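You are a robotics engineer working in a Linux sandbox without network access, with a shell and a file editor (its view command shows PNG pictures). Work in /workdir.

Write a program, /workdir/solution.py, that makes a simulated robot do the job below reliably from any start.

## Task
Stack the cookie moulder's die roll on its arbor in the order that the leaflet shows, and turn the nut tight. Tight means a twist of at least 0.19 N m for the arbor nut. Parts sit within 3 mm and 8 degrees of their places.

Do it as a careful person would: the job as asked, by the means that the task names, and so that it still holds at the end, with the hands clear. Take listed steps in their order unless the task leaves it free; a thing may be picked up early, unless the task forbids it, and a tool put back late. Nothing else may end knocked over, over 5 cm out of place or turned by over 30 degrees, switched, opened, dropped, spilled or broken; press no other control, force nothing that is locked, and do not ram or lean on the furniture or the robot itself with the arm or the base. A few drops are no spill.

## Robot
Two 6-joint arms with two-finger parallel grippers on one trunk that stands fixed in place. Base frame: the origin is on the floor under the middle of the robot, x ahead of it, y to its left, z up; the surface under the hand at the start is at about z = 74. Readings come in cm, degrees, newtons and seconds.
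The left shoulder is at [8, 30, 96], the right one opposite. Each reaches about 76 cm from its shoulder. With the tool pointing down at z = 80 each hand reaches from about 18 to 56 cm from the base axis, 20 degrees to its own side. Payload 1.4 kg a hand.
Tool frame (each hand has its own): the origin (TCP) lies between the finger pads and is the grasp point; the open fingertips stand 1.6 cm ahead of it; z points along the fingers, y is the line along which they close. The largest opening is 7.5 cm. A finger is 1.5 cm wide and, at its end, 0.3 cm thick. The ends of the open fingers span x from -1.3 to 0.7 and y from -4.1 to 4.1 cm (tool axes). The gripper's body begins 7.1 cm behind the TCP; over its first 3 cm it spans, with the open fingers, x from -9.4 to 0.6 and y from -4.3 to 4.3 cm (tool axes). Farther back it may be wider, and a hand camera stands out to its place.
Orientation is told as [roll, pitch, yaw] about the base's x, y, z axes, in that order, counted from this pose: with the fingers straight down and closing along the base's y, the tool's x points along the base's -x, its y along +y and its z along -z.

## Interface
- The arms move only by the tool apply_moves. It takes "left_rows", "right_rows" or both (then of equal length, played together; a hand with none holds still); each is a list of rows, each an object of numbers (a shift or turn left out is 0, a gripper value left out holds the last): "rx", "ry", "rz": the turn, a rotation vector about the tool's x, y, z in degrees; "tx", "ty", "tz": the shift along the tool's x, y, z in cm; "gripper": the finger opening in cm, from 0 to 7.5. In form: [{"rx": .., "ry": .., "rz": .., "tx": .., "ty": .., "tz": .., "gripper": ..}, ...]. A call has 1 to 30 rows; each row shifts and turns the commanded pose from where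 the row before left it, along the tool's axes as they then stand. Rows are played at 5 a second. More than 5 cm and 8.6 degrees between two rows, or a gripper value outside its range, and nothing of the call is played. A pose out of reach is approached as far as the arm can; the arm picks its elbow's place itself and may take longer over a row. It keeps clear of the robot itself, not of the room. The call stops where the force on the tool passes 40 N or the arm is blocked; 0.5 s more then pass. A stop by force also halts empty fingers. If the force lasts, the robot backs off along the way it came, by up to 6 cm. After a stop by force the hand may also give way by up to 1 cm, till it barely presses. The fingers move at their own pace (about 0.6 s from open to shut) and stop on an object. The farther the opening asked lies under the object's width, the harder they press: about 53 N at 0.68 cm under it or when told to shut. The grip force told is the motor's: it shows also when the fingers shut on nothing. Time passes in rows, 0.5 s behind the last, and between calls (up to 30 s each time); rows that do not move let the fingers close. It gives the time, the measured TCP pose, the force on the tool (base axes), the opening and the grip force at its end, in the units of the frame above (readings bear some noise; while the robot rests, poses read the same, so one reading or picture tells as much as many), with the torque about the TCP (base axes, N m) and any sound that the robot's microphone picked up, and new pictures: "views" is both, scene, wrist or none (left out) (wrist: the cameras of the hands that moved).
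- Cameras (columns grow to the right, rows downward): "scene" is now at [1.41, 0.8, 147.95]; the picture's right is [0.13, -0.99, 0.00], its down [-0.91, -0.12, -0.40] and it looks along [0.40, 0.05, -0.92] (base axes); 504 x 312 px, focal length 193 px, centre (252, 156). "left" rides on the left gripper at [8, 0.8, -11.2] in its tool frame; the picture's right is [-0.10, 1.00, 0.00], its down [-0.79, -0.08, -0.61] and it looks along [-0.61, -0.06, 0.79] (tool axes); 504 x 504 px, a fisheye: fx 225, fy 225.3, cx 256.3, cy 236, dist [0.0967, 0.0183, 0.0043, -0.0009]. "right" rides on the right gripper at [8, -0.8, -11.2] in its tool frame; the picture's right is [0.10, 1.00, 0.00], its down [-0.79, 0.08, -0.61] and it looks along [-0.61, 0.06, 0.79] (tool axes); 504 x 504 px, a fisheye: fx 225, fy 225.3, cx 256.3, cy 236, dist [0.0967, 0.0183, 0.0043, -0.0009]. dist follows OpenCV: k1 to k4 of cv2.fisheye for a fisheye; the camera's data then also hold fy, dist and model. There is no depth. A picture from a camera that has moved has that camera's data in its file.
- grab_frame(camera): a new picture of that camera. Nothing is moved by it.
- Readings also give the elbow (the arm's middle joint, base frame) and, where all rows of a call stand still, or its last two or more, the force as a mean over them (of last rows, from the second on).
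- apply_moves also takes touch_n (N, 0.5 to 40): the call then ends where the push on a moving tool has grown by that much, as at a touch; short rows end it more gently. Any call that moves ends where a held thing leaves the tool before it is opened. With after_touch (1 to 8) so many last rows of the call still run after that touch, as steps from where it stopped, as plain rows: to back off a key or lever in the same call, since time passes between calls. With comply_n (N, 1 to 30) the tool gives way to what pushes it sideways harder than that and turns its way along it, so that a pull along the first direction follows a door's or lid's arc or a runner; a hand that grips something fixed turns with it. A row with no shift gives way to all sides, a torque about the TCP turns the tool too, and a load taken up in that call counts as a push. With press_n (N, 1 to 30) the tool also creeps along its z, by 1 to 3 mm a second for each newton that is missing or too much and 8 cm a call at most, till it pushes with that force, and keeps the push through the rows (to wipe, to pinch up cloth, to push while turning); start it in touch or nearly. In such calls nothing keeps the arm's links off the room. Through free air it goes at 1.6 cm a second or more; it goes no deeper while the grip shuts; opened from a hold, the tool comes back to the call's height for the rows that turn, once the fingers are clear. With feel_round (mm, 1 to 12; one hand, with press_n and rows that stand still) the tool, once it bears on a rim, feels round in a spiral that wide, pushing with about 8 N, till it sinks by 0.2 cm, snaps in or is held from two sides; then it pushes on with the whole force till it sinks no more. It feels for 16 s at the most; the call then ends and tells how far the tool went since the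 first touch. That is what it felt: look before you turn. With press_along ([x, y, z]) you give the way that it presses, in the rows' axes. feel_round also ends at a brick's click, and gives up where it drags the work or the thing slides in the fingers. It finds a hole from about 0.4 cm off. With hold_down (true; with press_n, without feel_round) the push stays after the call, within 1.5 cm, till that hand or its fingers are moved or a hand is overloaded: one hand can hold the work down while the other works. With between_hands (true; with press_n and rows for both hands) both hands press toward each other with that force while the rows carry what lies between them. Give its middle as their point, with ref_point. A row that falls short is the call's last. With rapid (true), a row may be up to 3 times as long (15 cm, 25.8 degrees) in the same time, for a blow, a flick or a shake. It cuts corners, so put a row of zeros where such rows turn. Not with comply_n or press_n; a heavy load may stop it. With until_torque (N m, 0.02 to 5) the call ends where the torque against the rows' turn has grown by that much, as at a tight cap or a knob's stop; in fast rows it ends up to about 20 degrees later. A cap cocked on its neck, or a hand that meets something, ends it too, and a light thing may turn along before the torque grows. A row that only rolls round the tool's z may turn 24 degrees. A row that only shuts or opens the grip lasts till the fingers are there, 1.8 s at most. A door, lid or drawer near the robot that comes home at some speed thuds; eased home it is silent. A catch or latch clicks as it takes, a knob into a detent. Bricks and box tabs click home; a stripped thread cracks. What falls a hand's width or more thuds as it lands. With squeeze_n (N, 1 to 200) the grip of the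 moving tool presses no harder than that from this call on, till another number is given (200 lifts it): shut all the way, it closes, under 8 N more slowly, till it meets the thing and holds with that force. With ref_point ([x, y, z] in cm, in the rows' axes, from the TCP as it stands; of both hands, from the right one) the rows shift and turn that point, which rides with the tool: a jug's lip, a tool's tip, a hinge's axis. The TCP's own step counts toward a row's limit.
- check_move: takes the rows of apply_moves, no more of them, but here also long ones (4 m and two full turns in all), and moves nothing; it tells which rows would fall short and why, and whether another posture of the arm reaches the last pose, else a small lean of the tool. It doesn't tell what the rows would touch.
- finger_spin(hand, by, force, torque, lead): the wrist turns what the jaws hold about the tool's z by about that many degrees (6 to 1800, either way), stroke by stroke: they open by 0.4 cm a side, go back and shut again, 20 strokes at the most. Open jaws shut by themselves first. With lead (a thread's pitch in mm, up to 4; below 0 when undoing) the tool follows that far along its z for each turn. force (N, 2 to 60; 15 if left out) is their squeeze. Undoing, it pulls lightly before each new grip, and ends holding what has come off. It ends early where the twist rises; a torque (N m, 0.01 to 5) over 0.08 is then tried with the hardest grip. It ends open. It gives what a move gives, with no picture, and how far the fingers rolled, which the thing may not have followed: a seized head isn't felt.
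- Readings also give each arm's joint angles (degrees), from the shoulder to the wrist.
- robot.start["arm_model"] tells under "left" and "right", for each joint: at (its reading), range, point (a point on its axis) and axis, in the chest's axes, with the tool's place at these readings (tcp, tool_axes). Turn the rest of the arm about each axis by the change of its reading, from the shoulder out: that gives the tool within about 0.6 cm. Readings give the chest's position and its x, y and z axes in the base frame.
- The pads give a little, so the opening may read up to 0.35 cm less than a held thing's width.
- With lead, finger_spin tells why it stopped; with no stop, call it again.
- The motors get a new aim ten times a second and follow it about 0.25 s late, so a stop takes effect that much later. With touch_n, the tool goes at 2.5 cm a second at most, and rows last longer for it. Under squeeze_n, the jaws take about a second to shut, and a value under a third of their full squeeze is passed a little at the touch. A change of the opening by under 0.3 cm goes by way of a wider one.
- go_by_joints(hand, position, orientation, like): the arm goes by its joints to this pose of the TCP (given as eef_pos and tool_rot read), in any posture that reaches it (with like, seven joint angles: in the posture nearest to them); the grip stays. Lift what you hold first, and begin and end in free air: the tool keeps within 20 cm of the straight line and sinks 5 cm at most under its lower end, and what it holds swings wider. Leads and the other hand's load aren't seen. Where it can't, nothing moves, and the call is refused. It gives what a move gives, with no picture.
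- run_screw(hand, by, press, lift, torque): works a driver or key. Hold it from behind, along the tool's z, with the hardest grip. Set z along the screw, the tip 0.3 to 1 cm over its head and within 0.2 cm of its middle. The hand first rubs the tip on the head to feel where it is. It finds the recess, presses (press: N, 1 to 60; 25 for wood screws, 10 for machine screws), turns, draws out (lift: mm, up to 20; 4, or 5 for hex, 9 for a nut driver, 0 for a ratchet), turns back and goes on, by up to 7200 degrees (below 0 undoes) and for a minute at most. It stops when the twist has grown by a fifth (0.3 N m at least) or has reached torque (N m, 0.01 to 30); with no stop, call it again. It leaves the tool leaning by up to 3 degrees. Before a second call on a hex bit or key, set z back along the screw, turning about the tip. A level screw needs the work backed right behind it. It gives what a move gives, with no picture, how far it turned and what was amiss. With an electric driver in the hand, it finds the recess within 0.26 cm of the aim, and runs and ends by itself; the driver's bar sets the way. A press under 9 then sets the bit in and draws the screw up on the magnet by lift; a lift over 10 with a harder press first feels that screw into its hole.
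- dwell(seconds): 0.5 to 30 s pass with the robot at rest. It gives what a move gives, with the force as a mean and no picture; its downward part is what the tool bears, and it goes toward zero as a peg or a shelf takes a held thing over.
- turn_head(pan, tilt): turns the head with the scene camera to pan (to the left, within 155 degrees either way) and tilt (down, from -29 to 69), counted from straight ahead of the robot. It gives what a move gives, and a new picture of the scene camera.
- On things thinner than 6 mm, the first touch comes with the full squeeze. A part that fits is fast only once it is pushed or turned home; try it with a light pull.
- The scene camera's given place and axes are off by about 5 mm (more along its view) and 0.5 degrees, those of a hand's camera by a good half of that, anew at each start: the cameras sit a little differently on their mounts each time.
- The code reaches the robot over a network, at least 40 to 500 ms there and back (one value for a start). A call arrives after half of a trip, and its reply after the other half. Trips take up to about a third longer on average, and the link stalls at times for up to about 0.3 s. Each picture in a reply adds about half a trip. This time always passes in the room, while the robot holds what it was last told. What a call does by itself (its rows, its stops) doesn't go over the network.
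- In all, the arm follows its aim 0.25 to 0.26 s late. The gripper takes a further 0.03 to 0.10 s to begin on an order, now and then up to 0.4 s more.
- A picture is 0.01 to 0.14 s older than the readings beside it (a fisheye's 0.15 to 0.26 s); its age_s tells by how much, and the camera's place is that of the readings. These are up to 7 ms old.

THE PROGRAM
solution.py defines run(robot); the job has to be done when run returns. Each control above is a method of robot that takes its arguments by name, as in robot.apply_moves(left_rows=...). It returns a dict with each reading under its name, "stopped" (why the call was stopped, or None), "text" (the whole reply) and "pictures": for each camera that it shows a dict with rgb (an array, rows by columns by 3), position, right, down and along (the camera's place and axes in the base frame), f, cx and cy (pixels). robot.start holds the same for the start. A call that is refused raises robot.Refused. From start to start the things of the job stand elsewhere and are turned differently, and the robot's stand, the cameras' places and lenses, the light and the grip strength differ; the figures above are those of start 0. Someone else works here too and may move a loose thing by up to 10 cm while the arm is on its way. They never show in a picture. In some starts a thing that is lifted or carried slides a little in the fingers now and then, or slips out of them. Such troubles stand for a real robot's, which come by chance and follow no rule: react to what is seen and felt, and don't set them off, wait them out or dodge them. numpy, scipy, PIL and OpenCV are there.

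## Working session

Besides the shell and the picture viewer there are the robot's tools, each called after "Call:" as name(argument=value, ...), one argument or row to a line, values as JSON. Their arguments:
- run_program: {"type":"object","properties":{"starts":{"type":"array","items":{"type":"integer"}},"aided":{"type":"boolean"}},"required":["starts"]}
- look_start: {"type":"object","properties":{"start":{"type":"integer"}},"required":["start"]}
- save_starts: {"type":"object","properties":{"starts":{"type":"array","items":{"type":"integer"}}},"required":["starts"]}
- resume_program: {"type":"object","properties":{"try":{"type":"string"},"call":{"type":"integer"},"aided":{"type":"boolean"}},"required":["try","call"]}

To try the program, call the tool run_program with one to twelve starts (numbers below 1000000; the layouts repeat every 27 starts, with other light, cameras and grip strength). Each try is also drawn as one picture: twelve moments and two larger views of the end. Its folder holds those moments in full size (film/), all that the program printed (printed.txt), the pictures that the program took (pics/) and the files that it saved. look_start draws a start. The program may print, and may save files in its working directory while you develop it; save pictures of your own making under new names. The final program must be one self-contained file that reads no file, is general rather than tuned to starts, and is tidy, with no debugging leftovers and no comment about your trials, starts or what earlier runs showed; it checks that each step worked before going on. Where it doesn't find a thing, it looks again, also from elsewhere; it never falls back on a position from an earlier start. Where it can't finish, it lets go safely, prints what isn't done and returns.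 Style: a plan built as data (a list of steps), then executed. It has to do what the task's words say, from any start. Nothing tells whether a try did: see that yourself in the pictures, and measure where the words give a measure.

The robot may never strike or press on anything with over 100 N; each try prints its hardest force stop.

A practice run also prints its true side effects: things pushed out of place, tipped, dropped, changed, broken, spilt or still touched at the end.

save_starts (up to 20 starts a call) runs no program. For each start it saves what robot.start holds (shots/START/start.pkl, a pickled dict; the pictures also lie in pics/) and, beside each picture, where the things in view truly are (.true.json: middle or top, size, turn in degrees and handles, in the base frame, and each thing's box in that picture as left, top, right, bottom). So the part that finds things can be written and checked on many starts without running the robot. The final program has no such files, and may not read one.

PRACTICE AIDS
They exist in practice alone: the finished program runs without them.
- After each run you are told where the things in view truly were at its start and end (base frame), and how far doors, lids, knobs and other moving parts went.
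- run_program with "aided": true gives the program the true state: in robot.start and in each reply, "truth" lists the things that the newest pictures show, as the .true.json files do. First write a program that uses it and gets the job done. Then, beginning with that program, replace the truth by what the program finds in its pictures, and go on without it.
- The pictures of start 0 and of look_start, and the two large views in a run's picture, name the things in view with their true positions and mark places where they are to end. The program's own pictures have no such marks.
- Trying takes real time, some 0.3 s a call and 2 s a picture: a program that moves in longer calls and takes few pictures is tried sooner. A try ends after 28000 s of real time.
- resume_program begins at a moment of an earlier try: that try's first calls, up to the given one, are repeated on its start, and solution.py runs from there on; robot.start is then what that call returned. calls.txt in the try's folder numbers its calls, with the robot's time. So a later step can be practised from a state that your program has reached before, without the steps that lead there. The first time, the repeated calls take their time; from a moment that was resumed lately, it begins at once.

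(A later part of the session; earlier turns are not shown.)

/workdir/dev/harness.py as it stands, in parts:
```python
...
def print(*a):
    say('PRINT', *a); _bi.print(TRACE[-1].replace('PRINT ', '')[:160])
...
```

Call:
run_program(
  starts=[405,406,409,410,411,416,418,421,422,426,429,431],
  aided=false,
)

```text
start 405: the program ran to its end; ended at 613 s after 305 calls; force stops 0; side effects: none; picture: runs/021_start405/film.png
truly, at the start (base frame, cm): drive gear middle [38.3, -2.3, 74.8], turned -16.0 degrees; spacer middle [34.6, -32.6, 74.6], turned 158.0 degrees; blue die ring middle [31.3, 9.9, 75.5], turned -172.0 degrees; spacer middle [32.6, -13.4, 74.6], turned -168.0 degrees; white die ring middle [43.3, 12.1, 75.5], turned 67.0 degrees; spacer middle [46.1, 2.3, 74.6], turned -102.0 degrees; green die ring middle [54.1, 7.7, 75.5], turned 57.0 degrees; end collar middle [27.5, -4.9, 74.7], turned -168.0 degrees; arbor nut middle [56.8, -15.3, 75.0], turned -145.0 degrees; cocoa cookie middle [38.6, 28.2, 75.8], turned -169.0 degrees; jam cookie middle [38.5, 35.2, 75.8], turned 31.0 degrees; cocoa cookie middle [45.2, 28.3, 75.8], turned 31.0 degrees; cocoa cookie middle [31.9, 28.1, 75.8], turned -147.0 degrees; jam cookie middle [45.2, 35.4, 75.8], turned -73.0 degrees; jam cookie middle [38.7, 21.1, 75.8], turned -78.0 degrees; cookie board middle [45.0, 28.2, 74.5], turned -90.0 degrees
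truly, at the end (base frame, cm): drive gear middle [47.0, -14.0, 77.0], turned -30.0 degrees; spacer middle [47.0, -14.0, 82.6], turned -176.0 degrees; blue die ring middle [47.0, -14.0, 80.5], turned 150.0 degrees; spacer middle [47.0, -14.0, 78.4], turned -177.0 degrees; white die ring middle [47.0, -14.0, 84.7], turned 30.0 degrees; spacer middle [46.9, -14.0, 86.8], turned -121.0 degrees; green die ring middle [47.0, -14.0, 88.9], turned 29.0 degrees; end collar middle [47.0, -14.0, 91.1], turned 163.0 degrees; arbor nut middle [47.0, -14.0, 92.9], turned 168.0 degrees; stop pin middle [51.0, 43.2, 84.8], turned 180.0 degrees; cocoa cookie middle [31.9, 35.1, 75.8], turned 87.0 degrees; jam cookie middle [38.5, 35.2, 75.8], turned 31.0 degrees; cocoa cookie middle [31.9, 28.1, 75.8], turned -147.0 degrees; cocoa cookie middle [38.6, 28.2, 75.8], turned -169.0 degrees; jam cookie middle [45.2, 35.4, 75.8], turned -73.0 degrees; striped cookie middle [32.1, 21.1, 75.9], turned 115.0 degrees
#305 613s The die roll is stacked and its nut is tight.

start 406: the program ran to its end; ended at 758 s after 326 calls; force stops 0; side effects: none; picture: runs/021_start406/film.png
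truly, at the start (base frame, cm): drive gear middle [36.9, 5.5, 74.8], turned -56.0 degrees; spacer middle [26.2, 3.5, 74.6], turned 146.0 degrees; blue die ring middle [57.6, 24.4, 75.5], turned 99.0 degrees; spacer middle [50.9, -9.2, 74.6], turned 36.0 degrees; white die ring middle [31.6, 14.8, 75.5], turned -174.0 degrees; spacer middle [34.5, -17.0, 74.6], turned -76.0 degrees; green die ring middle [41.6, 16.8, 75.5], turned 64.0 degrees; end collar middle [33.1, -5.3, 74.7], turned -86.0 degrees; arbor nut middle [27.9, -14.0, 75.0], turned -111.0 degrees; jam cookie middle [38.7, 36.1, 75.8], turned -78.0 degrees; jam cookie middle [44.8, 36.1, 75.8], turned -39.0 degrees; striped cookie middle [32.1, 36.1, 75.9], turned 115.0 degrees; cocoa cookie middle [38.6, 43.2, 75.8], turned -169.0 degrees; striped cookie middle [51.4, 36.2, 75.9], turned 71.0 degrees; cocoa cookie middle [45.2, 43.3, 75.8], turned 31.0 degrees; cocoa cookie middle [31.9, 43.1, 75.8], turned -147.0 degrees
truly, at the end (base frame, cm): drive gear middle [47.0, 1.0, 77.0], turned -30.0 degrees; spacer middle [47.0, 1.0, 82.6], turned 160.0 degrees; blue die ring middle [47.0, 1.0, 80.5], turned 91.0 degrees; spacer middle [47.0, 1.0, 86.8], turned 47.0 degrees; white die ring middle [47.0, 1.0, 84.7], turned -153.0 degrees; green die ring middle [47.0, 1.0, 88.9], turned 30.0 degrees; end collar middle [46.9, 1.0, 91.1], turned -97.0 degrees; arbor nut middle [47.0, 1.0, 92.9], turned -151.0 degrees; cocoa cookie middle [31.9, 43.1, 75.8], turned -147.0 degrees; cocoa cookie middle [31.9, 50.1, 75.8], turned 87.0 degrees; striped cookie middle [32.1, 36.1, 75.9], turned 115.0 degrees; cocoa cookie middle [38.6, 43.2, 75.8], turned -169.0 degrees; jam cookie middle [38.5, 50.2, 75.8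], turned 31.0 degrees; stop pin middle [51.0, 58.2, 84.8], turned 180.0 degrees; jam cookie middle [38.7, 36.1, 75.8], turned -78.0 degrees; cocoa cookie middle [45.2, 43.3, 75.8], turned 31.0 degrees
#96 188s put on the part of panel 5: the spacer is not where it was
#326 758s The die roll is stacked and its nut is tight.

start 409: the program ran to its end; ended at 710 s after 317 calls; force stops 0; side effects: none; picture: runs/021_start409/film.png
truly, at the start (base frame, cm): drive gear middle [32.7, 10.5, 74.8], turned 2.0 degrees; spacer middle [55.6, -6.5, 74.6], turned -4.0 degrees; blue die ring middle [47.5, 15.1, 75.5], turned -118.0 degrees; spacer middle [40.9, 6.9, 74.6], turned 11.0 degrees; white die ring middle [52.8, 6.1, 75.5], turned -104.0 degrees; spacer middle [44.1, -15.4, 74.6], turned -112.0 degrees; green die ring middle [31.2, -4.2, 75.5], turned 114.0 degrees; end collar middle [40.3, -1.3, 74.7], turned -26.0 degrees; arbor nut middle [31.0, -16.1, 75.0], turned -129.0 degrees; jam cookie middle [38.7, 31.1, 75.8], turned -78.0 degrees; jam cookie middle [44.8, 31.1, 75.8], turned -39.0 degrees; striped cookie middle [32.1, 31.1, 75.9], turned 115.0 degrees; cocoa cookie middle [38.6, 38.2, 75.8], turned -169.0 degrees; cocoa cookie middle [45.2, 38.3, 75.8], turned 31.0 degrees; cookie board middle [45.0, 38.2, 74.5], turned -90.0 degrees; cocoa cookie middle [31.9, 38.1, 75.8], turned -147.0 degrees
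truly, at the end (base frame, cm): drive gear middle [47.0, -4.0, 77.0], turned -29.0 degrees; spacer middle [46.9, -4.0, 86.8], turned -58.0 degrees; blue die ring middle [47.0, -4.0, 80.5], turned -150.0 degrees; white die ring middle [47.0, -4.0, 84.7], turned -90.0 degrees; spacer middle [47.0, -3.9, 78.4], turned -101.0 degrees; green die ring middle [47.0, -4.0, 88.9], turned 91.0 degrees; end collar middle [47.0, -4.0, 91.1], turned 10.0 degrees; arbor nut middle [47.0, -4.0, 92.9], turned -150.0 degrees; cocoa cookie middle [31.9, 45.1, 75.8], turned 87.0 degrees; cocoa cookie middle [31.9, 38.1, 75.8], turned -147.0 degrees; stop pin middle [51.0, 53.2, 84.8], turned 180.0 degrees; jam cookie middle [38.5, 45.2, 75.8], turned 31.0 degrees; cocoa cookie middle [38.6, 38.2, 75.8], turned -169.0 degrees; striped cookie middle [32.1, 31.1, 75.9], turned 115.0 degrees; jam cookie middle [38.7, 31.1, 75.8], turned -78.0 degrees; jam cookie middle [45.2, 45.4, 75.8], turned -73.0 degrees
#317 710s The die roll is stacked and its nut is tight.

start 410: the program ran to its end; ended at 760 s after 368 calls; force stops 0; side effects: none; picture: runs/021_start410/film.png
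truly, at the start (base frame, cm): drive gear middle [42.3, 0.5, 74.8], turned 145.0 degrees; spacer middle [34.4, -14.2, 74.6], turned 170.0 degrees; blue die ring middle [51.4, 15.9, 75.5], turned 150.0 degrees; spacer middle [43.4, 22.3, 74.6], turned -74.0 degrees; white die ring middle [37.7, 13.7, 75.5], turned 174.0 degrees; spacer middle [57.9, -18.9, 74.6], turned -88.0 degrees; green die ring middle [33.5, 2.3, 75.5], turned 110.0 degrees; end collar middle [44.1, -9.3, 74.7], turned 180.0 degrees; arbor nut middle [59.2, -3.9, 75.0], turned 117.0 degrees; striped cookie middle [37.1, 36.1, 75.9], turned 115.0 degrees; jam cookie middle [43.7, 36.1, 75.8], turned -78.0 degrees; jam cookie middle [49.8, 36.1, 75.8], turned -39.0 degrees; cocoa cookie middle [36.9, 43.1, 75.8], turned -147.0 degrees; cocoa cookie middle [43.6, 43.2, 75.8], turned -169.0 degrees; cocoa cookie middle [50.2, 43.3, 75.8], turned 31.0 degrees; cookie board middle [50.0, 43.2, 74.5], turned -90.0 degrees
truly, at the end (base frame, cm): drive gear middle [52.0, 1.0, 77.0], turned 150.0 degrees; spacer middle [52.0, 1.0, 78.4], turned -169.0 degrees; blue die ring middle [52.0, 1.0, 80.5], turned 151.0 degrees; spacer middle [52.0, 1.0, 82.6], turned -84.0 degrees; white die ring middle [52.0, 1.0, 84.7], turned -152.0 degrees; spacer middle [52.0, 1.0, 86.8], turned -35.0 degrees; green die ring middle [52.0, 1.0, 88.9], turned 91.0 degrees; end collar middle [52.0, 1.0, 91.1], turned -174.0 degrees; arbor nut middle [52.0, 1.0, 92.9], turned 73.0 degrees; cocoa cookie middle [36.9, 43.1, 75.8], turned -147.0 degrees; cocoa cookie middle [36.9, 50.1, 75.8], turned 87.0 degrees; striped cookie middle [37.1, 36.1, 75.9], turned 115.0 degrees; cocoa cookie middle [43.6, 43.2, 75.8],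 turned -169.0 degrees; jam cookie middle [43.5, 50.2, 75.8], turned 31.0 degrees; jam cookie middle [43.7, 36.1, 75.8], turned -78.0 degrees; stop pin middle [56.0, 58.2, 84.8], turned 180.0 degrees
#368 760s The die roll is stacked and its nut is tight.

start 411: the program ran to its end; ended at 756 s after 367 calls; force stops 0; side effects: none; picture: runs/021_start411/film.png
truly, at the start (base frame, cm): drive gear middle [32.4, -1.8, 74.8], turned 16.0 degrees; spacer middle [52.5, -17.6, 74.6], turned 152.0 degrees; blue die ring middle [57.3, 17.9, 75.5], turned 64.0 degrees; spacer middle [40.5, -12.8, 74.6], turned -152.0 degrees; white die ring middle [47.9, 26.3, 75.5], turned -83.0 degrees; spacer middle [59.6, 2.8, 74.6], turned -128.0 degrees; green die ring middle [40.5, -0.3, 75.5], turned 180.0 degrees; end collar middle [54.1, -8.7, 74.7], turned -75.0 degrees; arbor nut middle [45.5, 13.9, 75.0], turned -34.0 degrees; striped cookie middle [37.1, 36.1, 75.9], turned 115.0 degrees; jam cookie middle [43.7, 36.1, 75.8], turned -78.0 degrees; jam cookie middle [49.8, 36.1, 75.8], turned -39.0 degrees; cocoa cookie middle [36.9, 43.1, 75.8], turned -147.0 degrees; cocoa cookie middle [43.6, 43.2, 75.8], turned -169.0 degrees; cocoa cookie middle [50.2, 43.3, 75.8], turned 31.0 degrees; striped cookie middle [56.4, 36.2, 75.9], turned 71.0 degrees
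truly, at the end (base frame, cm): drive gear middle [52.0, 1.0, 77.0], turned 30.0 degrees; spacer middle [52.0, 1.0, 86.8], turned 172.0 degrees; blue die ring middle [52.0, 1.0, 80.5], turned 30.0 degrees; white die ring middle [52.0, 1.0, 84.7], turned -90.0 degrees; spacer middle [52.0, 1.0, 82.6], turned -87.0 degrees; green die ring middle [52.0, 1.0, 88.9], turned 149.0 degrees; end collar middle [52.0, 1.0, 91.1], turned -94.0 degrees; arbor nut middle [52.0, 1.0, 92.9], turned -47.0 degrees; cocoa cookie middle [36.9, 43.1, 75.8], turned -147.0 degrees; cocoa cookie middle [36.9, 50.1, 75.8], turned 87.0 degrees; striped cookie middle [37.1, 36.1, 75.9], turned 115.0 degrees; cocoa cookie middle [43.6, 43.2, 75.8], turned -169.0 degrees; jam cookie middle [43.5, 50.2, 75.8], turned 31.0 degrees; jam cookie middle [43.7, 36.1, 75.8], turned -78.0 degrees; stop pin middle [56.0, 58.2, 84.8], turned 180.0 degrees; cocoa cookie middle [50.2, 43.3, 75.8], turned 31.0 degrees
#32 82s put on the part of panel 2: the drive gear is not where it was
#367 756s The die roll is stacked and its nut is tight.

start 416: the program ran to its end; ended at 712 s after 374 calls; force stops 0; side effects: none; picture: runs/021_start416/film.png
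truly, at the start (base frame, cm): drive gear middle [38.2, 3.7, 74.8], turned 120.0 degrees; spacer middle [63.2, -23.5, 74.6], turned 180.0 degrees; blue die ring middle [44.3, 13.8, 75.5], turned -180.0 degrees; spacer middle [44.8, -21.4, 74.6], turned -53.0 degrees; white die ring middle [49.7, 1.1, 75.5], turned 20.0 degrees; spacer middle [52.2, -23.0, 74.6], turned -130.0 degrees; green die ring middle [47.9, -11.1, 75.5], turned -109.0 degrees; end collar middle [38.6, -9.6, 74.7], turned -55.0 degrees; arbor nut middle [51.7, -29.7, 75.0], turned 162.0 degrees; cocoa cookie middle [41.9, 33.1, 75.8], turned -147.0 degrees; striped cookie middle [42.1, 26.1, 75.9], turned 115.0 degrees; cocoa cookie middle [48.6, 33.2, 75.8], turned -169.0 degrees; jam cookie middle [48.7, 26.1, 75.8], turned -78.0 degrees; cocoa cookie middle [41.9, 40.1, 75.8], turned 87.0 degrees; jam cookie middle [48.5, 40.2, 75.8], turned 31.0 degrees; jam cookie middle [54.8, 26.1, 75.8], turned -39.0 degrees
truly, at the end (base frame, cm): drive gear middle [57.0, -9.0, 77.0], turned 90.0 degrees; spacer middle [57.0, -9.0, 82.6], turned -168.0 degrees; blue die ring middle [57.0, -9.0, 80.5], turned 153.0 degrees; spacer middle [57.0, -9.0, 78.4], turned -35.0 degrees; white die ring middle [57.0, -9.0, 84.7], turned 30.0 degrees; spacer middle [57.0, -9.0, 86.8], turned -174.0 degrees; green die ring middle [57.0, -9.0, 88.9], turned -92.0 degrees; end collar middle [57.0, -9.0, 91.1], turned -49.0 degrees; arbor nut middle [57.0, -9.0, 92.9], turned 172.0 degrees; cocoa cookie middle [41.9, 40.1, 75.8], turned 87.0 degrees; cocoa cookie middle [41.9, 33.1, 75.8], turned -147.0 degrees; jam cookie middle [48.5, 40.2, 75.8], turned 31.0 degrees; striped cookie middle [42.1, 26.1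, 75.9], turned 115.0 degrees; stop pin middle [61.0, 48.2, 84.8], turned 180.0 degrees; cocoa cookie middle [48.6, 33.2, 75.8], turned -169.0 degrees; jam cookie middle [55.2, 40.4, 75.8], turned -73.0 degrees
#374 712s The die roll is stacked and its nut is tight.

start 418: the program ran to its end; ended at 675 s after 327 calls; force stops 0; side effects: none; picture: runs/021_start418/film.png
truly, at the start (base frame, cm): drive gear middle [29.6, 30.0, 74.8], turned 124.0 degrees; spacer middle [49.8, 0.7, 74.6], turned 2.0 degrees; blue die ring middle [51.4, 34.7, 75.5], turned -71.0 degrees; spacer middle [34.9, 2.7, 74.6], turned 20.0 degrees; white die ring middle [45.2, 22.5, 75.5], turned 52.0 degrees; spacer middle [35.9, 10.4, 74.6], turned -95.0 degrees; green die ring middle [40.1, 37.2, 75.5], turned 112.0 degrees; end collar middle [51.0, -6.8, 74.7], turned -173.0 degrees; arbor nut middle [37.3, 27.1, 75.0], turned -166.0 degrees; jam cookie middle [38.7, 46.1, 75.8], turned -78.0 degrees; jam cookie middle [44.8, 46.1, 75.8], turned -39.0 degrees; striped cookie middle [32.1, 46.1, 75.9], turned 115.0 degrees; striped cookie middle [51.4, 46.2, 75.9], turned 71.0 degrees; cocoa cookie middle [38.6, 53.2, 75.8], turned -169.0 degrees; cocoa cookie middle [45.2, 53.3, 75.8], turned 31.0 degrees; striped cookie middle [58.1, 46.2, 75.9], turned 136.0 degrees
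truly, at the end (base frame, cm): drive gear middle [47.0, 11.0, 77.0], turned 150.0 degrees; blue die ring middle [47.0, 11.0, 80.5], turned -90.0 degrees; white die ring middle [47.0, 11.0, 84.7], turned 87.0 degrees; green die ring middle [47.0, 11.0, 88.9], turned 91.0 degrees; end collar middle [47.0, 11.0, 91.1], turned -156.0 degrees; arbor nut middle [47.0, 11.0, 92.9], turned 144.0 degrees; striped cookie middle [32.1, 46.1, 75.9], turned 115.0 degrees; cocoa cookie middle [31.9, 53.1, 75.8], turned -147.0 degrees; jam cookie middle [38.7, 46.1, 75.8], turned -78.0 degrees; cocoa cookie middle [38.6, 53.2, 75.8], turned -169.0 degrees; cocoa cookie middle [31.9, 60.1, 75.8], turned 87.0 degrees; jam cookie middle [44.8, 46.1, 75.8], turned -39.0 degrees; jam cookie middle [38.5, 60.2, 75.8], turned 31.0 degrees; cocoa cookie middle [45.2, 53.3, 75.8], turned 31.0 degrees; cookie board middle [45.0, 53.2, 74.5], turned -90.0 degrees; stop pin middle [51.0, 68.2, 84.8], turned 180.0 degrees
#10 26s put on the part of panel 2: the arbor is not to be made out
#100 173s put on the part of panel 5: the spacer is not where it was
#238 410s put on the part of panel 10: the left arm was stopped: stopped in row 7 (left hand): the held thing left the tool; the commanded pose is now the measu
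#327 675s The die roll is stacked and its nut is tight.

start 421: the program ran to its end; ended at 912 s after 444 calls; force stops 0; side effects: none; picture: runs/021_start421/film.png
truly, at the start (base frame, cm): drive gear middle [34.1, 7.5, 74.8], turned 153.0 degrees; spacer middle [48.3, -12.3, 74.6], turned 81.0 degrees; blue die ring middle [34.6, 16.6, 75.5], turned 158.0 degrees; spacer middle [60.4, 4.6, 74.6], turned 17.0 degrees; white die ring middle [42.9, 3.0, 75.5], turned -104.0 degrees; spacer middle [58.9, -2.5, 74.6], turned 175.0 degrees; green die ring middle [45.3, 16.9, 75.5], turned 112.0 degrees; end collar middle [40.2, -5.9, 74.7], turned 124.0 degrees; arbor nut middle [56.3, 15.3, 75.0], turned 62.0 degrees; striped cookie middle [37.1, 41.1, 75.9], turned 115.0 degrees; jam cookie middle [43.7, 41.1, 75.8], turned -78.0 degrees; jam cookie middle [49.8, 41.1, 75.8], turned -39.0 degrees; cocoa cookie middle [36.9, 48.1, 75.8], turned -147.0 degrees; cocoa cookie middle [43.6, 48.2, 75.8], turned -169.0 degrees; striped cookie middle [56.4, 41.2, 75.9], turned 71.0 degrees; cocoa cookie middle [50.2, 48.3, 75.8], turned 31.0 degrees
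truly, at the end (base frame, cm): drive gear middle [52.0, 6.0, 77.0], turned -150.0 degrees; spacer middle [52.0, 6.1, 78.4], turned 68.0 degrees; blue die ring middle [52.0, 6.0, 80.5], turned 150.0 degrees; spacer middle [52.0, 6.0, 82.6], turned -12.0 degrees; white die ring middle [52.0, 6.0, 84.7], turned -91.0 degrees; spacer middle [52.0, 6.0, 86.8], turned -131.0 degrees; green die ring middle [52.0, 6.0, 88.9], turned 89.0 degrees; end collar middle [52.0, 5.9, 91.1], turned 154.0 degrees; arbor nut middle [52.0, 6.0, 92.9], turned 74.0 degrees; cocoa cookie middle [36.9, 48.1, 75.8], turned -147.0 degrees; striped cookie middle [37.1, 41.1, 75.9], turned 115.0 degrees; cocoa cookie middle [36.9, 55.1, 75.8], turned 87.0 degrees; cocoa cookie middle [43.6, 48.2, 75.8], turned -169.0 degrees; jam cookie middle [43.7, 41.1, 75.8], turned -78.0 degrees; jam cookie middle [43.5, 55.2, 75.8], turned 31.0 degrees; jam cookie middle [49.8, 41.1, 75.8], turned -39.0 degrees
#200 359s put on the part of panel 7: the spacer is not where it was
#251 475s put on the part of panel 7: the spacer sticks on the arbor
#444 912s The die roll is stacked and its nut is tight.

start 422: the program ran to its end; ended at 821 s after 335 calls; force stops 0; side effects: none; picture: runs/021_start422/film.png
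truly, at the start (base frame, cm): drive gear middle [36.2, 17.3, 74.8], turned 24.0 degrees; spacer middle [42.8, -8.2, 74.6], turned -146.0 degrees; blue die ring middle [54.3, 31.6, 75.5], turned 152.0 degrees; spacer middle [54.3, 13.7, 74.6], turned 102.0 degrees; white die ring middle [31.8, 7.4, 75.5], turned 118.0 degrees; spacer middle [32.2, -4.4, 74.6], turned -82.0 degrees; green die ring middle [34.3, 26.3, 75.5], turned 83.0 degrees; end collar middle [52.3, -9.4, 74.7], turned 33.0 degrees; arbor nut middle [31.2, -11.2, 75.0], turned -3.0 degrees; jam cookie middle [38.7, 41.1, 75.8], turned -78.0 degrees; jam cookie middle [44.8, 41.1, 75.8], turned -39.0 degrees; striped cookie middle [32.1, 41.1, 75.9], turned 115.0 degrees; striped cookie middle [51.4, 41.2, 75.9], turned 71.0 degrees; cocoa cookie middle [38.6, 48.2, 75.8], turned -169.0 degrees; cocoa cookie middle [45.2, 48.3, 75.8], turned 31.0 degrees; cocoa cookie middle [31.9, 48.1, 75.8], turned -147.0 degrees
truly, at the end (base frame, cm): drive gear middle [47.0, 6.0, 77.0], turned 30.0 degrees; spacer middle [47.0, 6.0, 82.6], turned -134.0 degrees; blue die ring middle [47.0, 6.0, 80.5], turned 150.0 degrees; spacer middle [47.0, 6.0, 86.8], turned 163.0 degrees; white die ring middle [47.0, 6.0, 84.7], turned 151.0 degrees; green die ring middle [47.0, 6.0, 88.9], turned 89.0 degrees; end collar middle [47.1, 6.0, 91.1], turned 43.0 degrees; striped cookie middle [32.1, 41.1, 75.9], turned 115.0 degrees; cocoa cookie middle [31.9, 48.1, 75.8], turned -147.0 degrees; cocoa cookie middle [31.9, 55.1, 75.8], turned 87.0 degrees; jam cookie middle [38.7, 41.1, 75.8], turned -78.0 degrees; cocoa cookie middle [38.6, 48.2, 75.8], turned -169.0 degrees; jam cookie middle [38.5, 55.2, 75.8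], turned 31.0 degrees; jam cookie middle [44.8, 41.1, 75.8], turned -39.0 degrees; cocoa cookie middle [45.2, 48.3, 75.8], turned 31.0 degrees; stop pin middle [51.0, 63.2, 84.8], turned 180.0 degrees
#145 273s put on the part of panel 7: the left arm was stopped: stopped in row 7 (left hand): the held thing left the tool; the commanded pose is now the measur
#229 431s put on the part of panel 10: the left arm was stopped: stopped in row 7 (left hand): the held thing left the tool; the commanded pose is now the measu
#250 505s put on the part of panel 10: the arbor nut is not to be found
#270 580s put on the part of panel 10: the arbor nut is not to be found
#290 655s put on the part of panel 10: the arbor nut is not to be found
#310 730s put on the part of panel 10: the arbor nut is not to be found
#331 806s put on the part of panel 10: the arbor nut is not to be found
#335 821s Not done: put on the part of panel 10; turn the nut tight; take the hands clear

start 426: the program ran to its end; ended at 660 s after 328 calls; force stops 0; side effects: none; picture: runs/021_start426/film.png
truly, at the start (base frame, cm): drive gear middle [34.6, 14.8, 74.8], turned -84.0 degrees; spacer middle [50.2, -3.3, 74.6], turned -11.0 degrees; blue die ring middle [44.2, 16.2, 75.5], turned -103.0 degrees; spacer middle [60.9, 2.5, 74.6], turned 46.0 degrees; white die ring middle [56.5, 15.9, 75.5], turned -163.0 degrees; spacer middle [35.8, 5.9, 74.6], turned -178.0 degrees; green die ring middle [44.5, 31.2, 75.5], turned -79.0 degrees; end collar middle [32.8, 25.6, 74.7], turned 37.0 degrees; arbor nut middle [38.1, -15.9, 75.0], turned -19.0 degrees; striped cookie middle [37.1, 41.1, 75.9], turned 115.0 degrees; jam cookie middle [43.7, 41.1, 75.8], turned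 -78.0 degrees; jam cookie middle [49.8, 41.1, 75.8], turned -39.0 degrees; cocoa cookie middle [36.9, 48.1, 75.8], turned -147.0 degrees; cocoa cookie middle [43.6, 48.2, 75.8], turned -169.0 degrees; striped cookie middle [56.4, 41.2, 75.9], turned 71.0 degrees; cocoa cookie middle [50.2, 48.3, 75.8], turned 31.0 degrees
truly, at the end (base frame, cm): drive gear middle [52.0, 6.0, 77.0], turned -90.0 degrees; spacer middle [52.0, 5.9, 86.8], turned -56.0 degrees; blue die ring middle [52.0, 6.0, 80.5], turned -89.0 degrees; white die ring middle [52.0, 6.0, 84.7], turned -150.0 degrees; spacer middle [52.0, 5.9, 82.6], turned -164.0 degrees; green die ring middle [52.0, 6.0, 88.9], turned -89.0 degrees; end collar middle [51.9, 6.0, 91.1], turned 63.0 degrees; arbor nut middle [52.0, 6.0, 92.9], turned 11.0 degrees; striped cookie middle [37.1, 41.1, 75.9], turned 115.0 degrees; cocoa cookie middle [36.9, 48.1, 75.8], turned -147.0 degrees; cocoa cookie middle [36.9, 55.1, 75.8], turned 87.0 degrees; jam cookie middle [43.7, 41.1, 75.8], turned -78.0 degrees; cocoa cookie middle [43.6, 48.2, 75.8], turned -169.0 degrees; jam cookie middle [43.5, 55.2, 75.8], turned 31.0 degrees; jam cookie middle [49.8, 41.1, 75.8], turned -39.0 degrees; cocoa cookie middle [50.2, 48.3, 75.8], turned 31.0 degrees
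#328 660s The die roll is stacked and its nut is tight.

start 429: the program ran to its end; ended at 576 s after 291 calls; force stops 0; side effects: none; picture: runs/021_start429/film.png
truly, at the start (base frame, cm): drive gear middle [46.0, -9.7, 74.8], turned 44.0 degrees; spacer middle [54.9, -29.6, 74.6], turned 77.0 degrees; blue die ring middle [67.7, -17.3, 75.5], turned -175.0 degrees; spacer middle [54.2, -18.4, 74.6], turned -110.0 degrees; white die ring middle [47.4, -35.9, 75.5], turned -176.0 degrees; spacer middle [36.5, -37.1, 74.6], turned -12.0 degrees; green die ring middle [55.0, -3.1, 75.5], turned -91.0 degrees; end collar middle [29.2, -21.7, 74.7], turned 87.0 degrees; arbor nut middle [38.4, -20.9, 75.0], turned -133.0 degrees; leaflet middle [58.3, -47.2, 87.3], turned -136.0 degrees; cocoa cookie middle [63.7, 11.4, 75.8], turned 168.0 degrees; striped cookie middle [58.8, 6.4, 75.9], turned 70.0 degrees; cocoa cookie middle [68.6, 16.4, 75.8], turned 42.0 degrees; cocoa cookie middle [68.5, 6.8, 75.8], turned 146.0 degrees; jam cookie middle [63.5, 1.7, 75.8], turned -123.0 degrees; jam cookie middle [73.3, 11.8, 75.8], turned -14.0 degrees
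truly, at the end (base frame, cm): drive gear middle [44.5, -29.0, 77.0], turned 45.0 degrees; spacer middle [44.6, -28.9, 86.8], turned 42.0 degrees; blue die ring middle [44.5, -29.0, 80.5], turned 165.0 degrees; spacer middle [44.5, -29.0, 78.4], turned -126.0 degrees; white die ring middle [44.5, -29.0, 84.7], turned -135.0 degrees; spacer middle [44.5, -29.0, 82.6], turned -28.0 degrees; green die ring middle [44.6, -29.0, 88.9], turned -136.0 degrees; end collar middle [44.5, -29.0, 91.1], turned 31.0 degrees; arbor nut middle [44.5, -29.0, 92.9], turned -164.0 degrees; leaflet middle [58.3, -47.2, 87.3], turned -136.0 degrees
#41 69s put on the part of panel 3: the spacer is not where it was
#291 576s The die roll is stacked and its nut is tight.

start 431: the program ran to its end; ended at 678 s after 309 calls; force stops 0; side effects: none; picture: runs/021_start431/film.png
truly, at the start (base frame, cm): drive gear middle [47.6, 23.1, 74.8], turned -165.0 degrees; spacer middle [32.3, 19.4, 74.6], turned 93.0 degrees; blue die ring middle [36.4, 30.8, 75.5], turned 94.0 degrees; spacer middle [53.5, -0.7, 74.6], turned -32.0 degrees; white die ring middle [60.5, 27.5, 75.5], turned 156.0 degrees; spacer middle [41.2, 2.0, 74.6], turned 13.0 degrees; green die ring middle [56.2, 36.6, 75.5], turned -76.0 degrees; end collar middle [41.0, 9.6, 74.7], turned 141.0 degrees; arbor nut middle [39.2, -7.0, 75.0], turned -166.0 degrees; striped cookie middle [37.1, 46.1, 75.9], turned 115.0 degrees; jam cookie middle [43.7, 46.1, 75.8], turned -78.0 degrees; jam cookie middle [49.8, 46.1, 75.8], turned -39.0 degrees; striped cookie middle [56.4, 46.2, 75.9], turned 71.0 degrees; cocoa cookie middle [36.9, 53.1, 75.8], turned -147.0 degrees; cocoa cookie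 middle [43.6, 53.2, 75.8], turned -169.0 degrees; cocoa cookie middle [50.2, 53.3, 75.8], turned 31.0 degrees
truly, at the end (base frame, cm): drive gear middle [52.0, 11.0, 77.0], turned 150.0 degrees; blue die ring middle [52.0, 11.0, 80.5], turned 30.0 degrees; spacer middle [52.0, 11.0, 86.8], turned -44.0 degrees; white die ring middle [52.0, 11.0, 84.7], turned 149.0 degrees; green die ring middle [52.0, 11.0, 88.9], turned -91.0 degrees; end collar middle [51.9, 11.0, 91.1], turned 140.0 degrees; arbor nut middle [52.0, 11.0, 92.9], turned -145.0 degrees; striped cookie middle [37.1, 46.1, 75.9], turned 115.0 degrees; cocoa cookie middle [36.9, 53.1, 75.8], turned -147.0 degrees; jam cookie middle [43.7, 46.1, 75.8], turned -78.0 degrees; cocoa cookie middle [36.9, 60.1, 75.8], turned 87.0 degrees; cocoa cookie middle [43.6, 53.2, 75.8], turned -169.0 degrees; jam cookie middle [43.5, 60.2, 75.8], turned 31.0 degrees; jam cookie middle [49.8, 46.1, 75.8], turned -39.0 degrees; cocoa cookie middle [50.2, 53.3, 75.8], turned 31.0 degrees; cookie board middle [50.0, 53.2, 74.5], turned -90.0 degrees
#309 678s The die roll is stacked and its nut is tight.
```

```bash
cd /workdir; sed -n '/^#22[0-9] /,/^#251 /p' runs/021_start422/trace.txt | cut -c1-220 | head -70; ls runs/021_start422 runs/021_start422/pics | tail -60
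```

```text
#220 414s   grip 5.56 5.60 0.00 F [ 0.5 -0.4 -1.6]
#221 418s   sweep left 3 [29.8 -8.6 82.5] err [0.26 0.06 0.18] F [ 1.8 -2.8  1.4] w 5.60
#222 419s   fit arbor nut 0.96 d [-0.33 -0.8   0.4 ] [-0.8 -0.3  0. ]
#223 421s   glide 1 [ 30.6 -11.2  78.8] err [ 0.16 -0.07  0.24] [-0.4 -0.4 -0.2] F [-2.6  5.7  1. ] w 5.60
#224 422s   fit arbor nut 1.00 d [ 0.06  0.07 -0.02] [-0.4 -0.1 -0. ]
#225 424s   glide 1 [ 31.4 -12.2  76.7] err [ 0.07 -0.06  0.17] [-0.5  0.   0. ] F [-2.2  3.2  1.6] w 5.60
#227 426s   settle 2 [ 31.4 -12.2  76.6] err [-0.07 -0.03 -0.09] [-0.2  0.   0.1] F [-1.6  1.8  1.9] w 5.60
#228 428s   grip 0.00 3.28 32.90 F [-0.9  0.1  0.8]
#229 431s NOTE stopped in row 7 (left hand): the held thing left the tool; the commanded pose is now the measured one ['heard: thud', 'stopped in row 7 (left hand): the held thing left the tool; the commanded pose is now
#229 431s PRINT put on the part of panel 10: the left arm was stopped: stopped in row 7 (left hand): the held thing left the tool; the commanded pose is now the measured one
#229 431s RECOVER {'keep_hold': True}
#231 434s   grip 4.86 4.88 0.00 F [ 0.   0.2 -0.7]
#231 434s STEP 12 put on the part of panel 10
#233 443s   sweep left 3 [ 27.6  44.  103.4] err [-0.06 -0.04 -0.26] F [-0.3 -1.3 -0.5] w 4.88
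#234 444s SURVEY
#235 452s   sweep left 2 [46.3  6.5 98.9] err [-0.05  0.09  0.37] F [-2.6  2.5 -0.5] w 4.88
#236 453s   fit arbor False 0.84 tip d [-0.22 -0.23 -0.17] [-0.3 -0.  -0.5]
#236 453s   corr left [-1.5  0.9 -0.1  0.3 -1.   3.7] [ 0.5 -0.8  0.3]
#236 453s SURVEY
#237 457s   sweep left 2 [52.5 16.7 98.7] err [ 0.08 -0.07  0.17] F [ 3.7 -1.9  2.1] w 4.88
#238 458s   fit arbor False 0.88 tip d [-0.1   0.44 -0.11] [ 0.2 -0.4  0.6]
#238 458s   corr left [-1.   1.1 -0.1  0.4 -1.3  3.7] [ 1.  -0.8  0.5]
#238 458s SURVEY
#239 466s   sweep left 2 [40.1 -3.9 98.5] err [-0.12 -0.01 -0.  ] F [-4.8  6.  -3.2] w 4.88
#240 468s   fit arbor False 0.97 tip d [ 0.04 -0.58  0.23] [-0.3  0.6 -0.7]
#240 468s   corr left [-1.8  1.1  0.1 -0.  -0.8  3.4] [ 0.3 -0.8  0.2]
#240 468s SURVEY
#242 477s   sweep left 2 [ 27.   44.1 103.6] err [-0.21 -0.09  0.13] F [3.2 1.2 3.2] w 4.88
#244 485s   sweep right 2 [46.2  4.  98.9] err [-0.3  -0.09  0.38] F [-5.6 -5.8 -3.1] w 7.52
#245 486s   fit arbor True 0.85 tip d [-1.18  1.88  0.98] [ 3.8 -1.4  0.5]
#245 486s   corr right [-1.1  1.   0.7  1.8  1.5 -1.5] [1.  0.2 0.7]
#245 486s SURVEY
#246 492s   sweep right 2 [38.7 13.3 98.5] err [-0.09  0.03 -0.05] F [-4.4 -9.9 -3.7] w 7.52
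#247 493s   fit arbor False 0.80 tip d [-0.24  0.06  0.2 ] [-0.4 -0.2 -0.2]
#247 493s   corr right [-1.7  0.8  0.7  1.4  0.9 -2.1] [0.8 0.2 0.5]
#247 493s SURVEY
#249 504s   sweep right 4 [54.2 -5.  98.8] err [-0.02  0.02  0.3 ] F [-6.9 -2.6 -3. ] w 7.52
#250 505s   fit arbor False 0.80 tip d [ 0.51 -0.88  0.14] [ 1.3 -1.2  0.4]
#250 505s   corr right [-0.1  1.1  0.7  1.8  2.4 -0.4] [1.1 0.2 0.8]
#250 505s SURVEY
#250 505s PRINT put on the part of panel 10: the arbor nut is not to be found
#250 505s RECOVER {'keep_hold': False}
#252 509s   grip 9.02 7.52 0.00 F [3.1 0.6 0.4]
#252 509s STEP 12 put on the part of panel 10
#254 518s   sweep right 2 [ 27.  -44.6 103.5] err [ 0.02  0.06 -0.1 ] F [ 2.7 -1.7  1.9] w 7.52
#255 520s SURVEY
#256 528s   sweep left 2 [46.4  6.7 98.5] err [ 0.08  0.23 -0.03] F [ 0.1  0.9 -0.6] w 4.88
#257 529s   fit arbor False 0.83 tip d [ 0.04  0.26 -0.34] [ 0.4 -0.1 -0. ]
#257 529s   corr left [-1.5  0.9 -0.1  0.2 -1.1  3.8] [ 0.5 -0.8  0.3]
#257 529s SURVEY
#258 535s   sweep left 2 [52.3 16.7 98.6] err [-0.07 -0.06  0.1 ] F [-1.6 -0.5 -0.4] w 4.88
#259 536s   fit arbor False 0.88 tip d [-0.07  0.47 -0.11] [ 0.1 -0.3  0.8]
#259 536s   corr left [-0.9  1.  -0.1  0.4 -1.3  3.7] [ 0.9 -0.8  0.5]
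#259 536s SURVEY
#260 544s   sweep left 2 [40.3 -4.  98.6] err [-0.   -0.05  0.11] F [ 0.4  0.9 -0.6] w 4.88
#261 545s   fit arbor False 0.97 tip d [-0.03 -0.68  0.33] [-0.2  0.3 -0.5]
#261 545s   corr left [-1.9  1.   0.1 -0.  -1.   3.2] [ 0.3 -0.7  0.2]
#261 545s SURVEY
#263 555s   sweep left 2 [ 27.3  44.2 103.6] err [-0.01 -0.13  0.11] F [2.6 0.2 3.3] w 4.88
#265 563s   sweep right 2 [47.   4.4 99. ] err [0.49 0.22 0.5 ] F [3.1 2.4 1.6] w 7.52
#266 564s   fit arbor False 0.89 tip d [-0.31  0.53  0.11] [-0.  -0.3 -0.2]
#266 564s   corr right [-1.1  1.1  0.7  1.9  1.6 -1.4] [1.  0.3 0.8]
#266 564s SURVEY
#267 570s   sweep right 2 [38.8 13.2 98.5] err [-0.03 -0.15  0.01] F [-2.  -4.4 -0.4] w 7.52
#268 571s   fit arbor False 0.79 tip d [-0.18  0.1   0.11] [-0.7  0.1 -0.6]
#268 571s   corr right [-1.5  0.7  0.7  1.2  0.9 -2.3] [0.8 0.  0.4]
#268 571s SURVEY
#269 579s   sweep right 2 [54.1 -5.2 98.6] err [-0.13 -0.13  0.14] F [-4.6 -0.6 -2. ] w 7.52
#270 580s   fit arbor False 0.86 tip d [ 0.45 -0.91  0.21] [ 1.1 -1.4  1. ]
#270 580s   corr right [-0.3  1.   0.7  1.5  2.3 -0.1] [0.9 0.2 0.6]
289_right.json
289_right.png
293_right.json
293_right.png
298_scene.json
298_scene.png
300_left.json
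300_left.png
302_left.json
302_left.png
304_left.json
304_left.png
310_right.json
310_right.png
312_right.json
312_right.png
314_right.json
314_right.png
320_scene.json
320_scene.png
322_left.json
322_left.png
324_left.json
324_left.png
326_left.json
326_left.png
332_right.json
332_right.png
334_right.json
334_right.png
336_right.json
336_right.png
342_scene.json
342_scene.png
344_left.json
344_left.png
346_left.json
346_left.png
348_left.json
348_left.png
354_right.json
354_right.png
356_right.json
356_right.png
358_right.json
358_right.png
363_scene.json
363_scene.png
365_left.json
365_left.png
367_left.json
367_left.png
369_left.json
369_left.png
375_right.json
375_right.png
377_right.json
377_right.png
380_right.json
380_right.png
```

View /workdir/runs/021_start422/film.png

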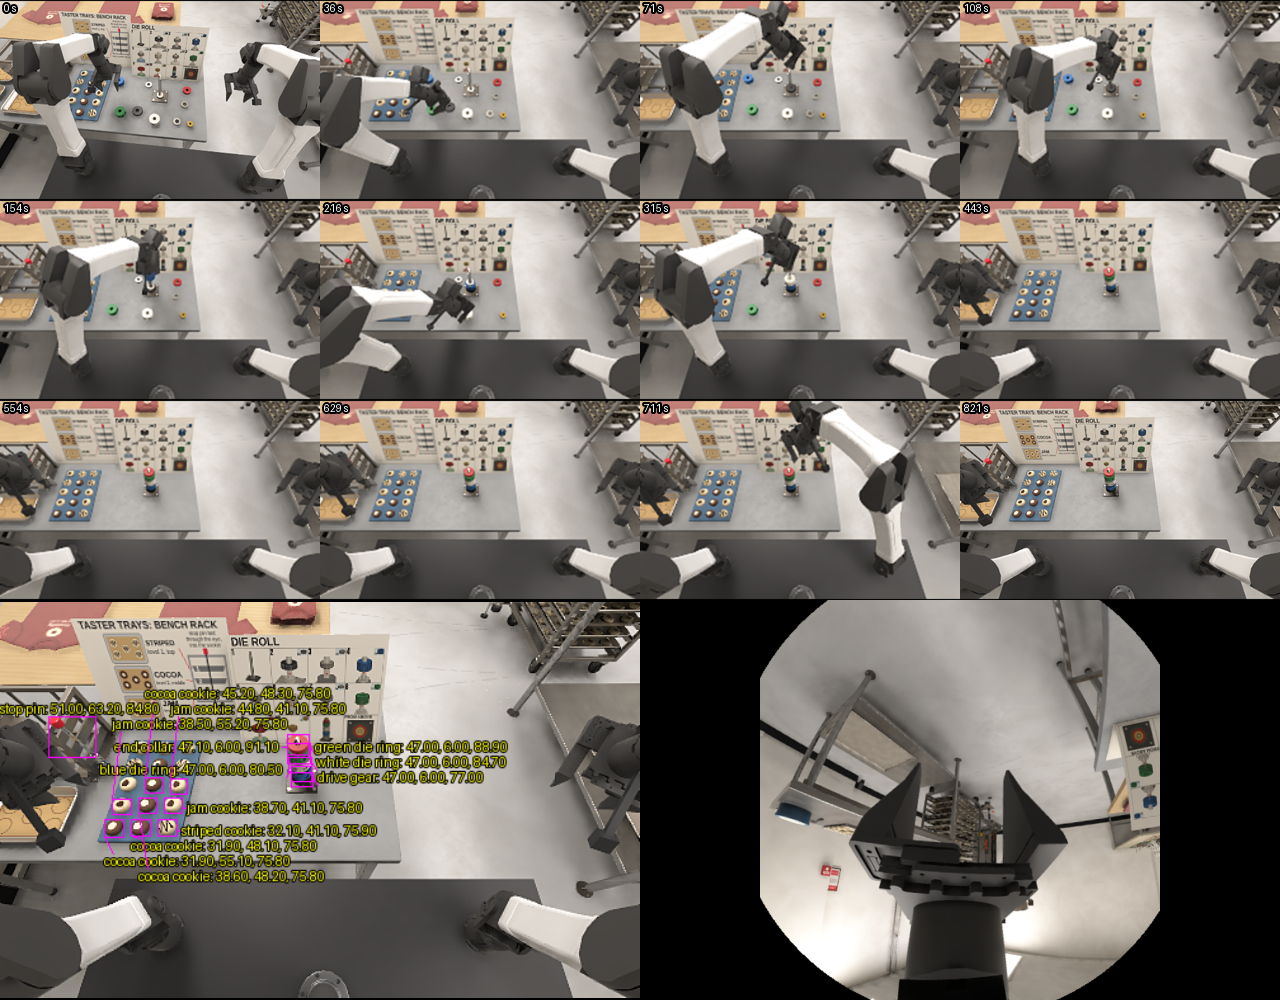

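```bash
cd /workdir; ls runs/021_start422/pics/*scene.png; ls runs/021_start422/film; python3 - <<'E'
import cv2,glob
fs=sorted(glob.glob('runs/021_start422/pics/*scene.png'))
a=cv2.imread(fs[-5]); b=cv2.imread(fs[1])
import numpy as np
cv2.imwrite('v/a.png',cv2.resize(np.vstack([b,a]),None,fx=2,fy=2,interpolation=cv2.INTER_CUBIC))
print(fs[1],fs[-5])
E
grep -n "left the tool" runs/0{14,16,19,20,21}_*/trace.txt | grep NOTE | cut -c1-120; sed -n '/^#2[0-5][0-9] /p' runs/021_start421/trace.txt | cut -c1-180 | sed -n '20,75p'
```

```text
runs/021_start422/pics/000_scene.png
runs/021_start422/pics/009_scene.png
runs/021_start422/pics/010_scene.png
runs/021_start422/pics/182_scene.png
runs/021_start422/pics/275_scene.png
runs/021_start422/pics/298_scene.png
runs/021_start422/pics/320_scene.png
runs/021_start422/pics/342_scene.png
runs/021_start422/pics/363_scene.png
00_0s.png
01_36s.png
02_71s.png
03_108s.png
04_154s.png
05_216s.png
06_315s.png
07_443s.png
08_554s.png
09_629s.png
10_711s.png
11_821s.png
runs/021_start422/pics/009_scene.png runs/021_start422/pics/275_scene.png
runs/016_start128/trace.txt:243:#214 383s NOTE stopped in row 7 (right hand): the held thing left the tool; the commande
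runs/016_start134/trace.txt:198:#176 274s NOTE stopped in row 7 (left hand): the held thing left the tool; the commanded
runs/019_start279/trace.txt:85:#71 132s NOTE stopped in row 7 (left hand): the held thing left the tool; the commanded p
runs/020_start311/trace.txt:222:#196 369s NOTE stopped in row 7 (left hand): the held thing left the tool; the commanded
runs/020_start315/trace.txt:75:#61 108s NOTE stopped in row 4 (left hand): the held thing left the tool; the commanded p
runs/021_start418/trace.txt:281:#238 410s NOTE stopped in row 7 (left hand): the held thing left the tool; the commanded
runs/021_start422/trace.txt:171:#145 273s NOTE stopped in row 7 (left hand): the held thing left the tool; the commanded
runs/021_start422/trace.txt:268:#229 431s NOTE stopped in row 7 (left hand): the held thing left the tool; the commanded
#213 395s   glide 1 [60.9  8.1 77.1] err [ 0.26 -0.13  0.51] [-0.3 -0.3  0. ] F [ 1.   0.6 -0.6] w 5.41
#214 396s   fit spacer 0.66 d [-0.01  0.08  0.15] [1. 0. 0.]
#215 398s   glide 1 [61.5  6.5 75.6] err [ 0.22 -0.1   0.28] [-0.2 -0.2 -0. ] F [-11.6   3.    3.1] w 5.41
#217 400s   settle 2 [61.5  6.5 75.5] err [-0.01 -0.03 -0.02] [-0.1 -0.1  0.2] F [-6.5  1.6  1.4] w 5.41
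#218 401s   grip 0.00 4.08 37.70 F [-4.3  1.5  0.2]
#219 403s   glide 1 [60.4  9.9 80.5] err [-0.35  0.01 -1.34] [1.1 1.1 0.1] F [ 6.4 -1.  -2. ] w 4.08
#220 409s   sweep left 4 [51.4  6.6 96. ] err [-0.43  0.08 -0.86] F [ 3.2 -1.3  1.3] w 4.08
#221 410s   fit spacer 0.83 d [ 0.17 -0.15 -0.33] [ 4.   8.4 -0. ]
#221 410s   fit arbor False 0.60 tip d [ 0.13 -0.27 -0.07] [ 0.6 -0.  -0.2]
#221 410s   corr left [-0.5  0.  -0.3 -0.4 -1.1  1.1] [ 0.2  0.1 -0. ]
#222 412s   sweep left 3 [51.   6.9 95.7] err [-0.38  0.15 -0.79] F [-0.5  0.2  0.7] w 4.08
#223 413s   fit spacer 0.83 d [-0.18 -0.29 -0.  ] [-0.6  0.9  0. ]
#223 413s   fit arbor False 0.67 tip d [ 0.05 -0.09 -0.05] [ 0.5 -0.1 -0. ]
#223 413s   corr left [-0.6 -0.1 -0.3 -0.4 -1.5  1.4] [ 0.2  0.2 -0.1]
#224 415s   sweep left 2 [51.5  7.1 96.2] err [-0.07  0.12 -0.29] F [ 0.8 -0.1 -1.6] w 4.08
#225 416s   fit spacer 0.85 d [0.24 0.23 0.  ] [ 0.8 -0.5 -0. ]
#225 416s   fit arbor False 0.60 tip d [0.09 0.17 0.03] [-0.4  0.2 -0. ]
#225 416s   corr left [-0.3 -0.1 -0.3 -0.4 -1.   1.2] [ 0.1  0.1 -0.1]
#226 417s   glide 1 [51.3  6.8 95.9] err [-0.23  0.06 -0.27] [0.1 0.7 0.1] F [ 3.7 -2.6 -0.2] w 4.08
#229 420s   settle 3 [51.3  6.8 95.7] err [ 0.01 -0.05  0.01] [-0.2 -0.   0.2] F [-2.1  1.  -0.3] w 4.08
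#230 421s   glide 1 [51.3  6.8 94.1] err [ 0.22 -0.15  0.51] [-0.2 -0.7 -0.1] F [-0.1 -0.3  2.1] w 4.08
#231 422s   glide 1 [51.3  6.8 92.9] err [ 0.52 -0.28  0.82] [-0.9 -1.8 -0. ] F [ 0.4 -0.5  1.3] w 4.08
#232 424s   glide 1 [51.3  6.8 92.9] err [ 0.45 -0.42  0.76] [-1.3 -1.6 -0.4] F [0.6 0.  0.6] w 4.08
#233 425s   glide 1 [51.4  6.9 92.9] err [ 0.54 -0.29  0.72] [-0.8 -1.9 -0. ] F [-1.4  0.1  0.5] w 4.08
#234 427s   glide 1 [51.2  6.7 92.9] err [ 0.51 -0.39  0.58] [-1.1 -1.2 -0.1] F [-3.7  1.8 -1.6] w 4.08
#235 429s   glide 1 [51.4  7.  92.9] err [ 0.53 -0.43  0.54] [-0.6 -1.7  0.2] F [-3.   0.7 -1.3] w 4.08
#236 431s   glide 1 [51.4  7.  91.7] err [ 0.56 -0.39  0.64] [-0.6 -1.8  0. ] F [-1.7 -0.4  0.1] w 4.08
#237 432s   glide 1 [51.4  6.9 91.7] err [ 0.49 -0.52  0.64] [-1.  -1.4 -0.3] F [ 5.1 -2.8  0.5] w 4.08
#238 434s   glide 1 [51.5  7.  91.7] err [ 0.55 -0.39  0.64] [-0.6 -1.6  0.2] F [-0.8 -1.9 -0.4] w 4.08
#239 436s   glide 1 [51.3  6.8 91.7] err [ 0.56 -0.54  0.46] [-1.1 -1.4 -0.5] F [ 3.6 -1.2 -1.9] w 4.08
#240 437s   glide 1 [51.3  6.8 90.5] err [ 0.74 -0.42  1.05] [-1.3 -2.2 -0.3] F [-1.8 -0.4  1.3] w 4.08
#241 439s   glide 1 [51.3  6.8 90.5] err [ 0.67 -0.57  0.99] [-1.4 -2.1 -0.5] F [ 1.8 -0.8  0.4] w 4.08
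#242 440s   glide 1 [51.4  6.9 90.5] err [ 0.71 -0.47  0.97] [-1.1 -2.3  0.4] F [ 0.7 -1.6  0.5] w 4.08
#243 442s   glide 1 [51.2  6.7 90.5] err [ 0.71 -0.56  0.96] [-1.5 -2.2 -0.2] F [-1.4  0.9 -0.4] w 4.08
#244 444s   glide 1 [51.4  7.  90.5] err [ 0.73 -0.55  0.9 ] [-1. -2. -0.] F [-1.2 -0.6 -0.6] w 4.08
#245 447s   glide 1 [51.2  6.5 90.5] err [ 0.74 -0.52  0.92] [-1.5 -2.  -0.3] F [-1.4  2.4 -0.7] w 4.08
#246 451s   glide 1 [51.5  7.1 90.5] err [ 0.69 -0.55  0.92] [-1.  -2.1  0.1] F [-3.  -0.6 -1.7] w 4.08
#247 455s   glide 1 [51.1  6.3 90.5] err [ 0.77 -0.41  0.87] [-1.3 -2.1 -0.1] F [-1.5  2.1 -0.7] w 4.08
#248 460s   glide 1 [51.7  7.2 90.5] err [ 0.64 -0.69  0.75] [-0.6 -2.4 -0.1] F [-2.  -0.9 -1.4] w 4.08
#249 467s   glide 1 [51.1  6.1 90.5] err [ 0.78 -0.3   0.72] [-1.5 -2.1  0. ] F [-3.   4.2 -2.5] w 4.08
#251 475s   glide 2 [51.9  7.4 90.5] err [ 0.53 -0.7   0.63] [-0.6 -2.1 -0.2] F [-4.8 -0.1  0.3] w 4.08
#251 475s PRINT put on the part of panel 7: the spacer sticks on the arbor
#251 475s RECOVER {'keep_hold': False}
#253 478s   glide 1 [52.3  6.5 96.8] err [-0.35  0.25 -1.12] [0.8 2.1 0. ] F [-2.6  0.5 -3.6] w 4.08
#253 478s SET DOWN
#254 486s   sweep left 3 [37.   6.2 80.3] err [-0.56  0.56 -0.52] F [1.6 0.8 1.6] w 4.08
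#255 488s   glide 1 [37.6  5.6 75.5] err [-0.03 -0.    0.04] [0.1 0.3 0.1] F [-1.8  1.7  1.5] w 4.06
#256 489s   grip 6.36 6.37 0.00 F [-1.5  1.1  2. ]
#257 491s   glide 1 [37.6  5.6 80.8] err [0.24 0.13 0.24] [-0.1 -0.5  0.2] F [-0.5  0.2 -4.3] w 6.37
#257 491s STEP 9 put on the part of panel 7
#259 499s   sweep left 2 [ 27.4  44.7 103.8] err [-0.13 -0.02 -0.19] F [ 0.5 -2.  -1.7] w 6.37
```

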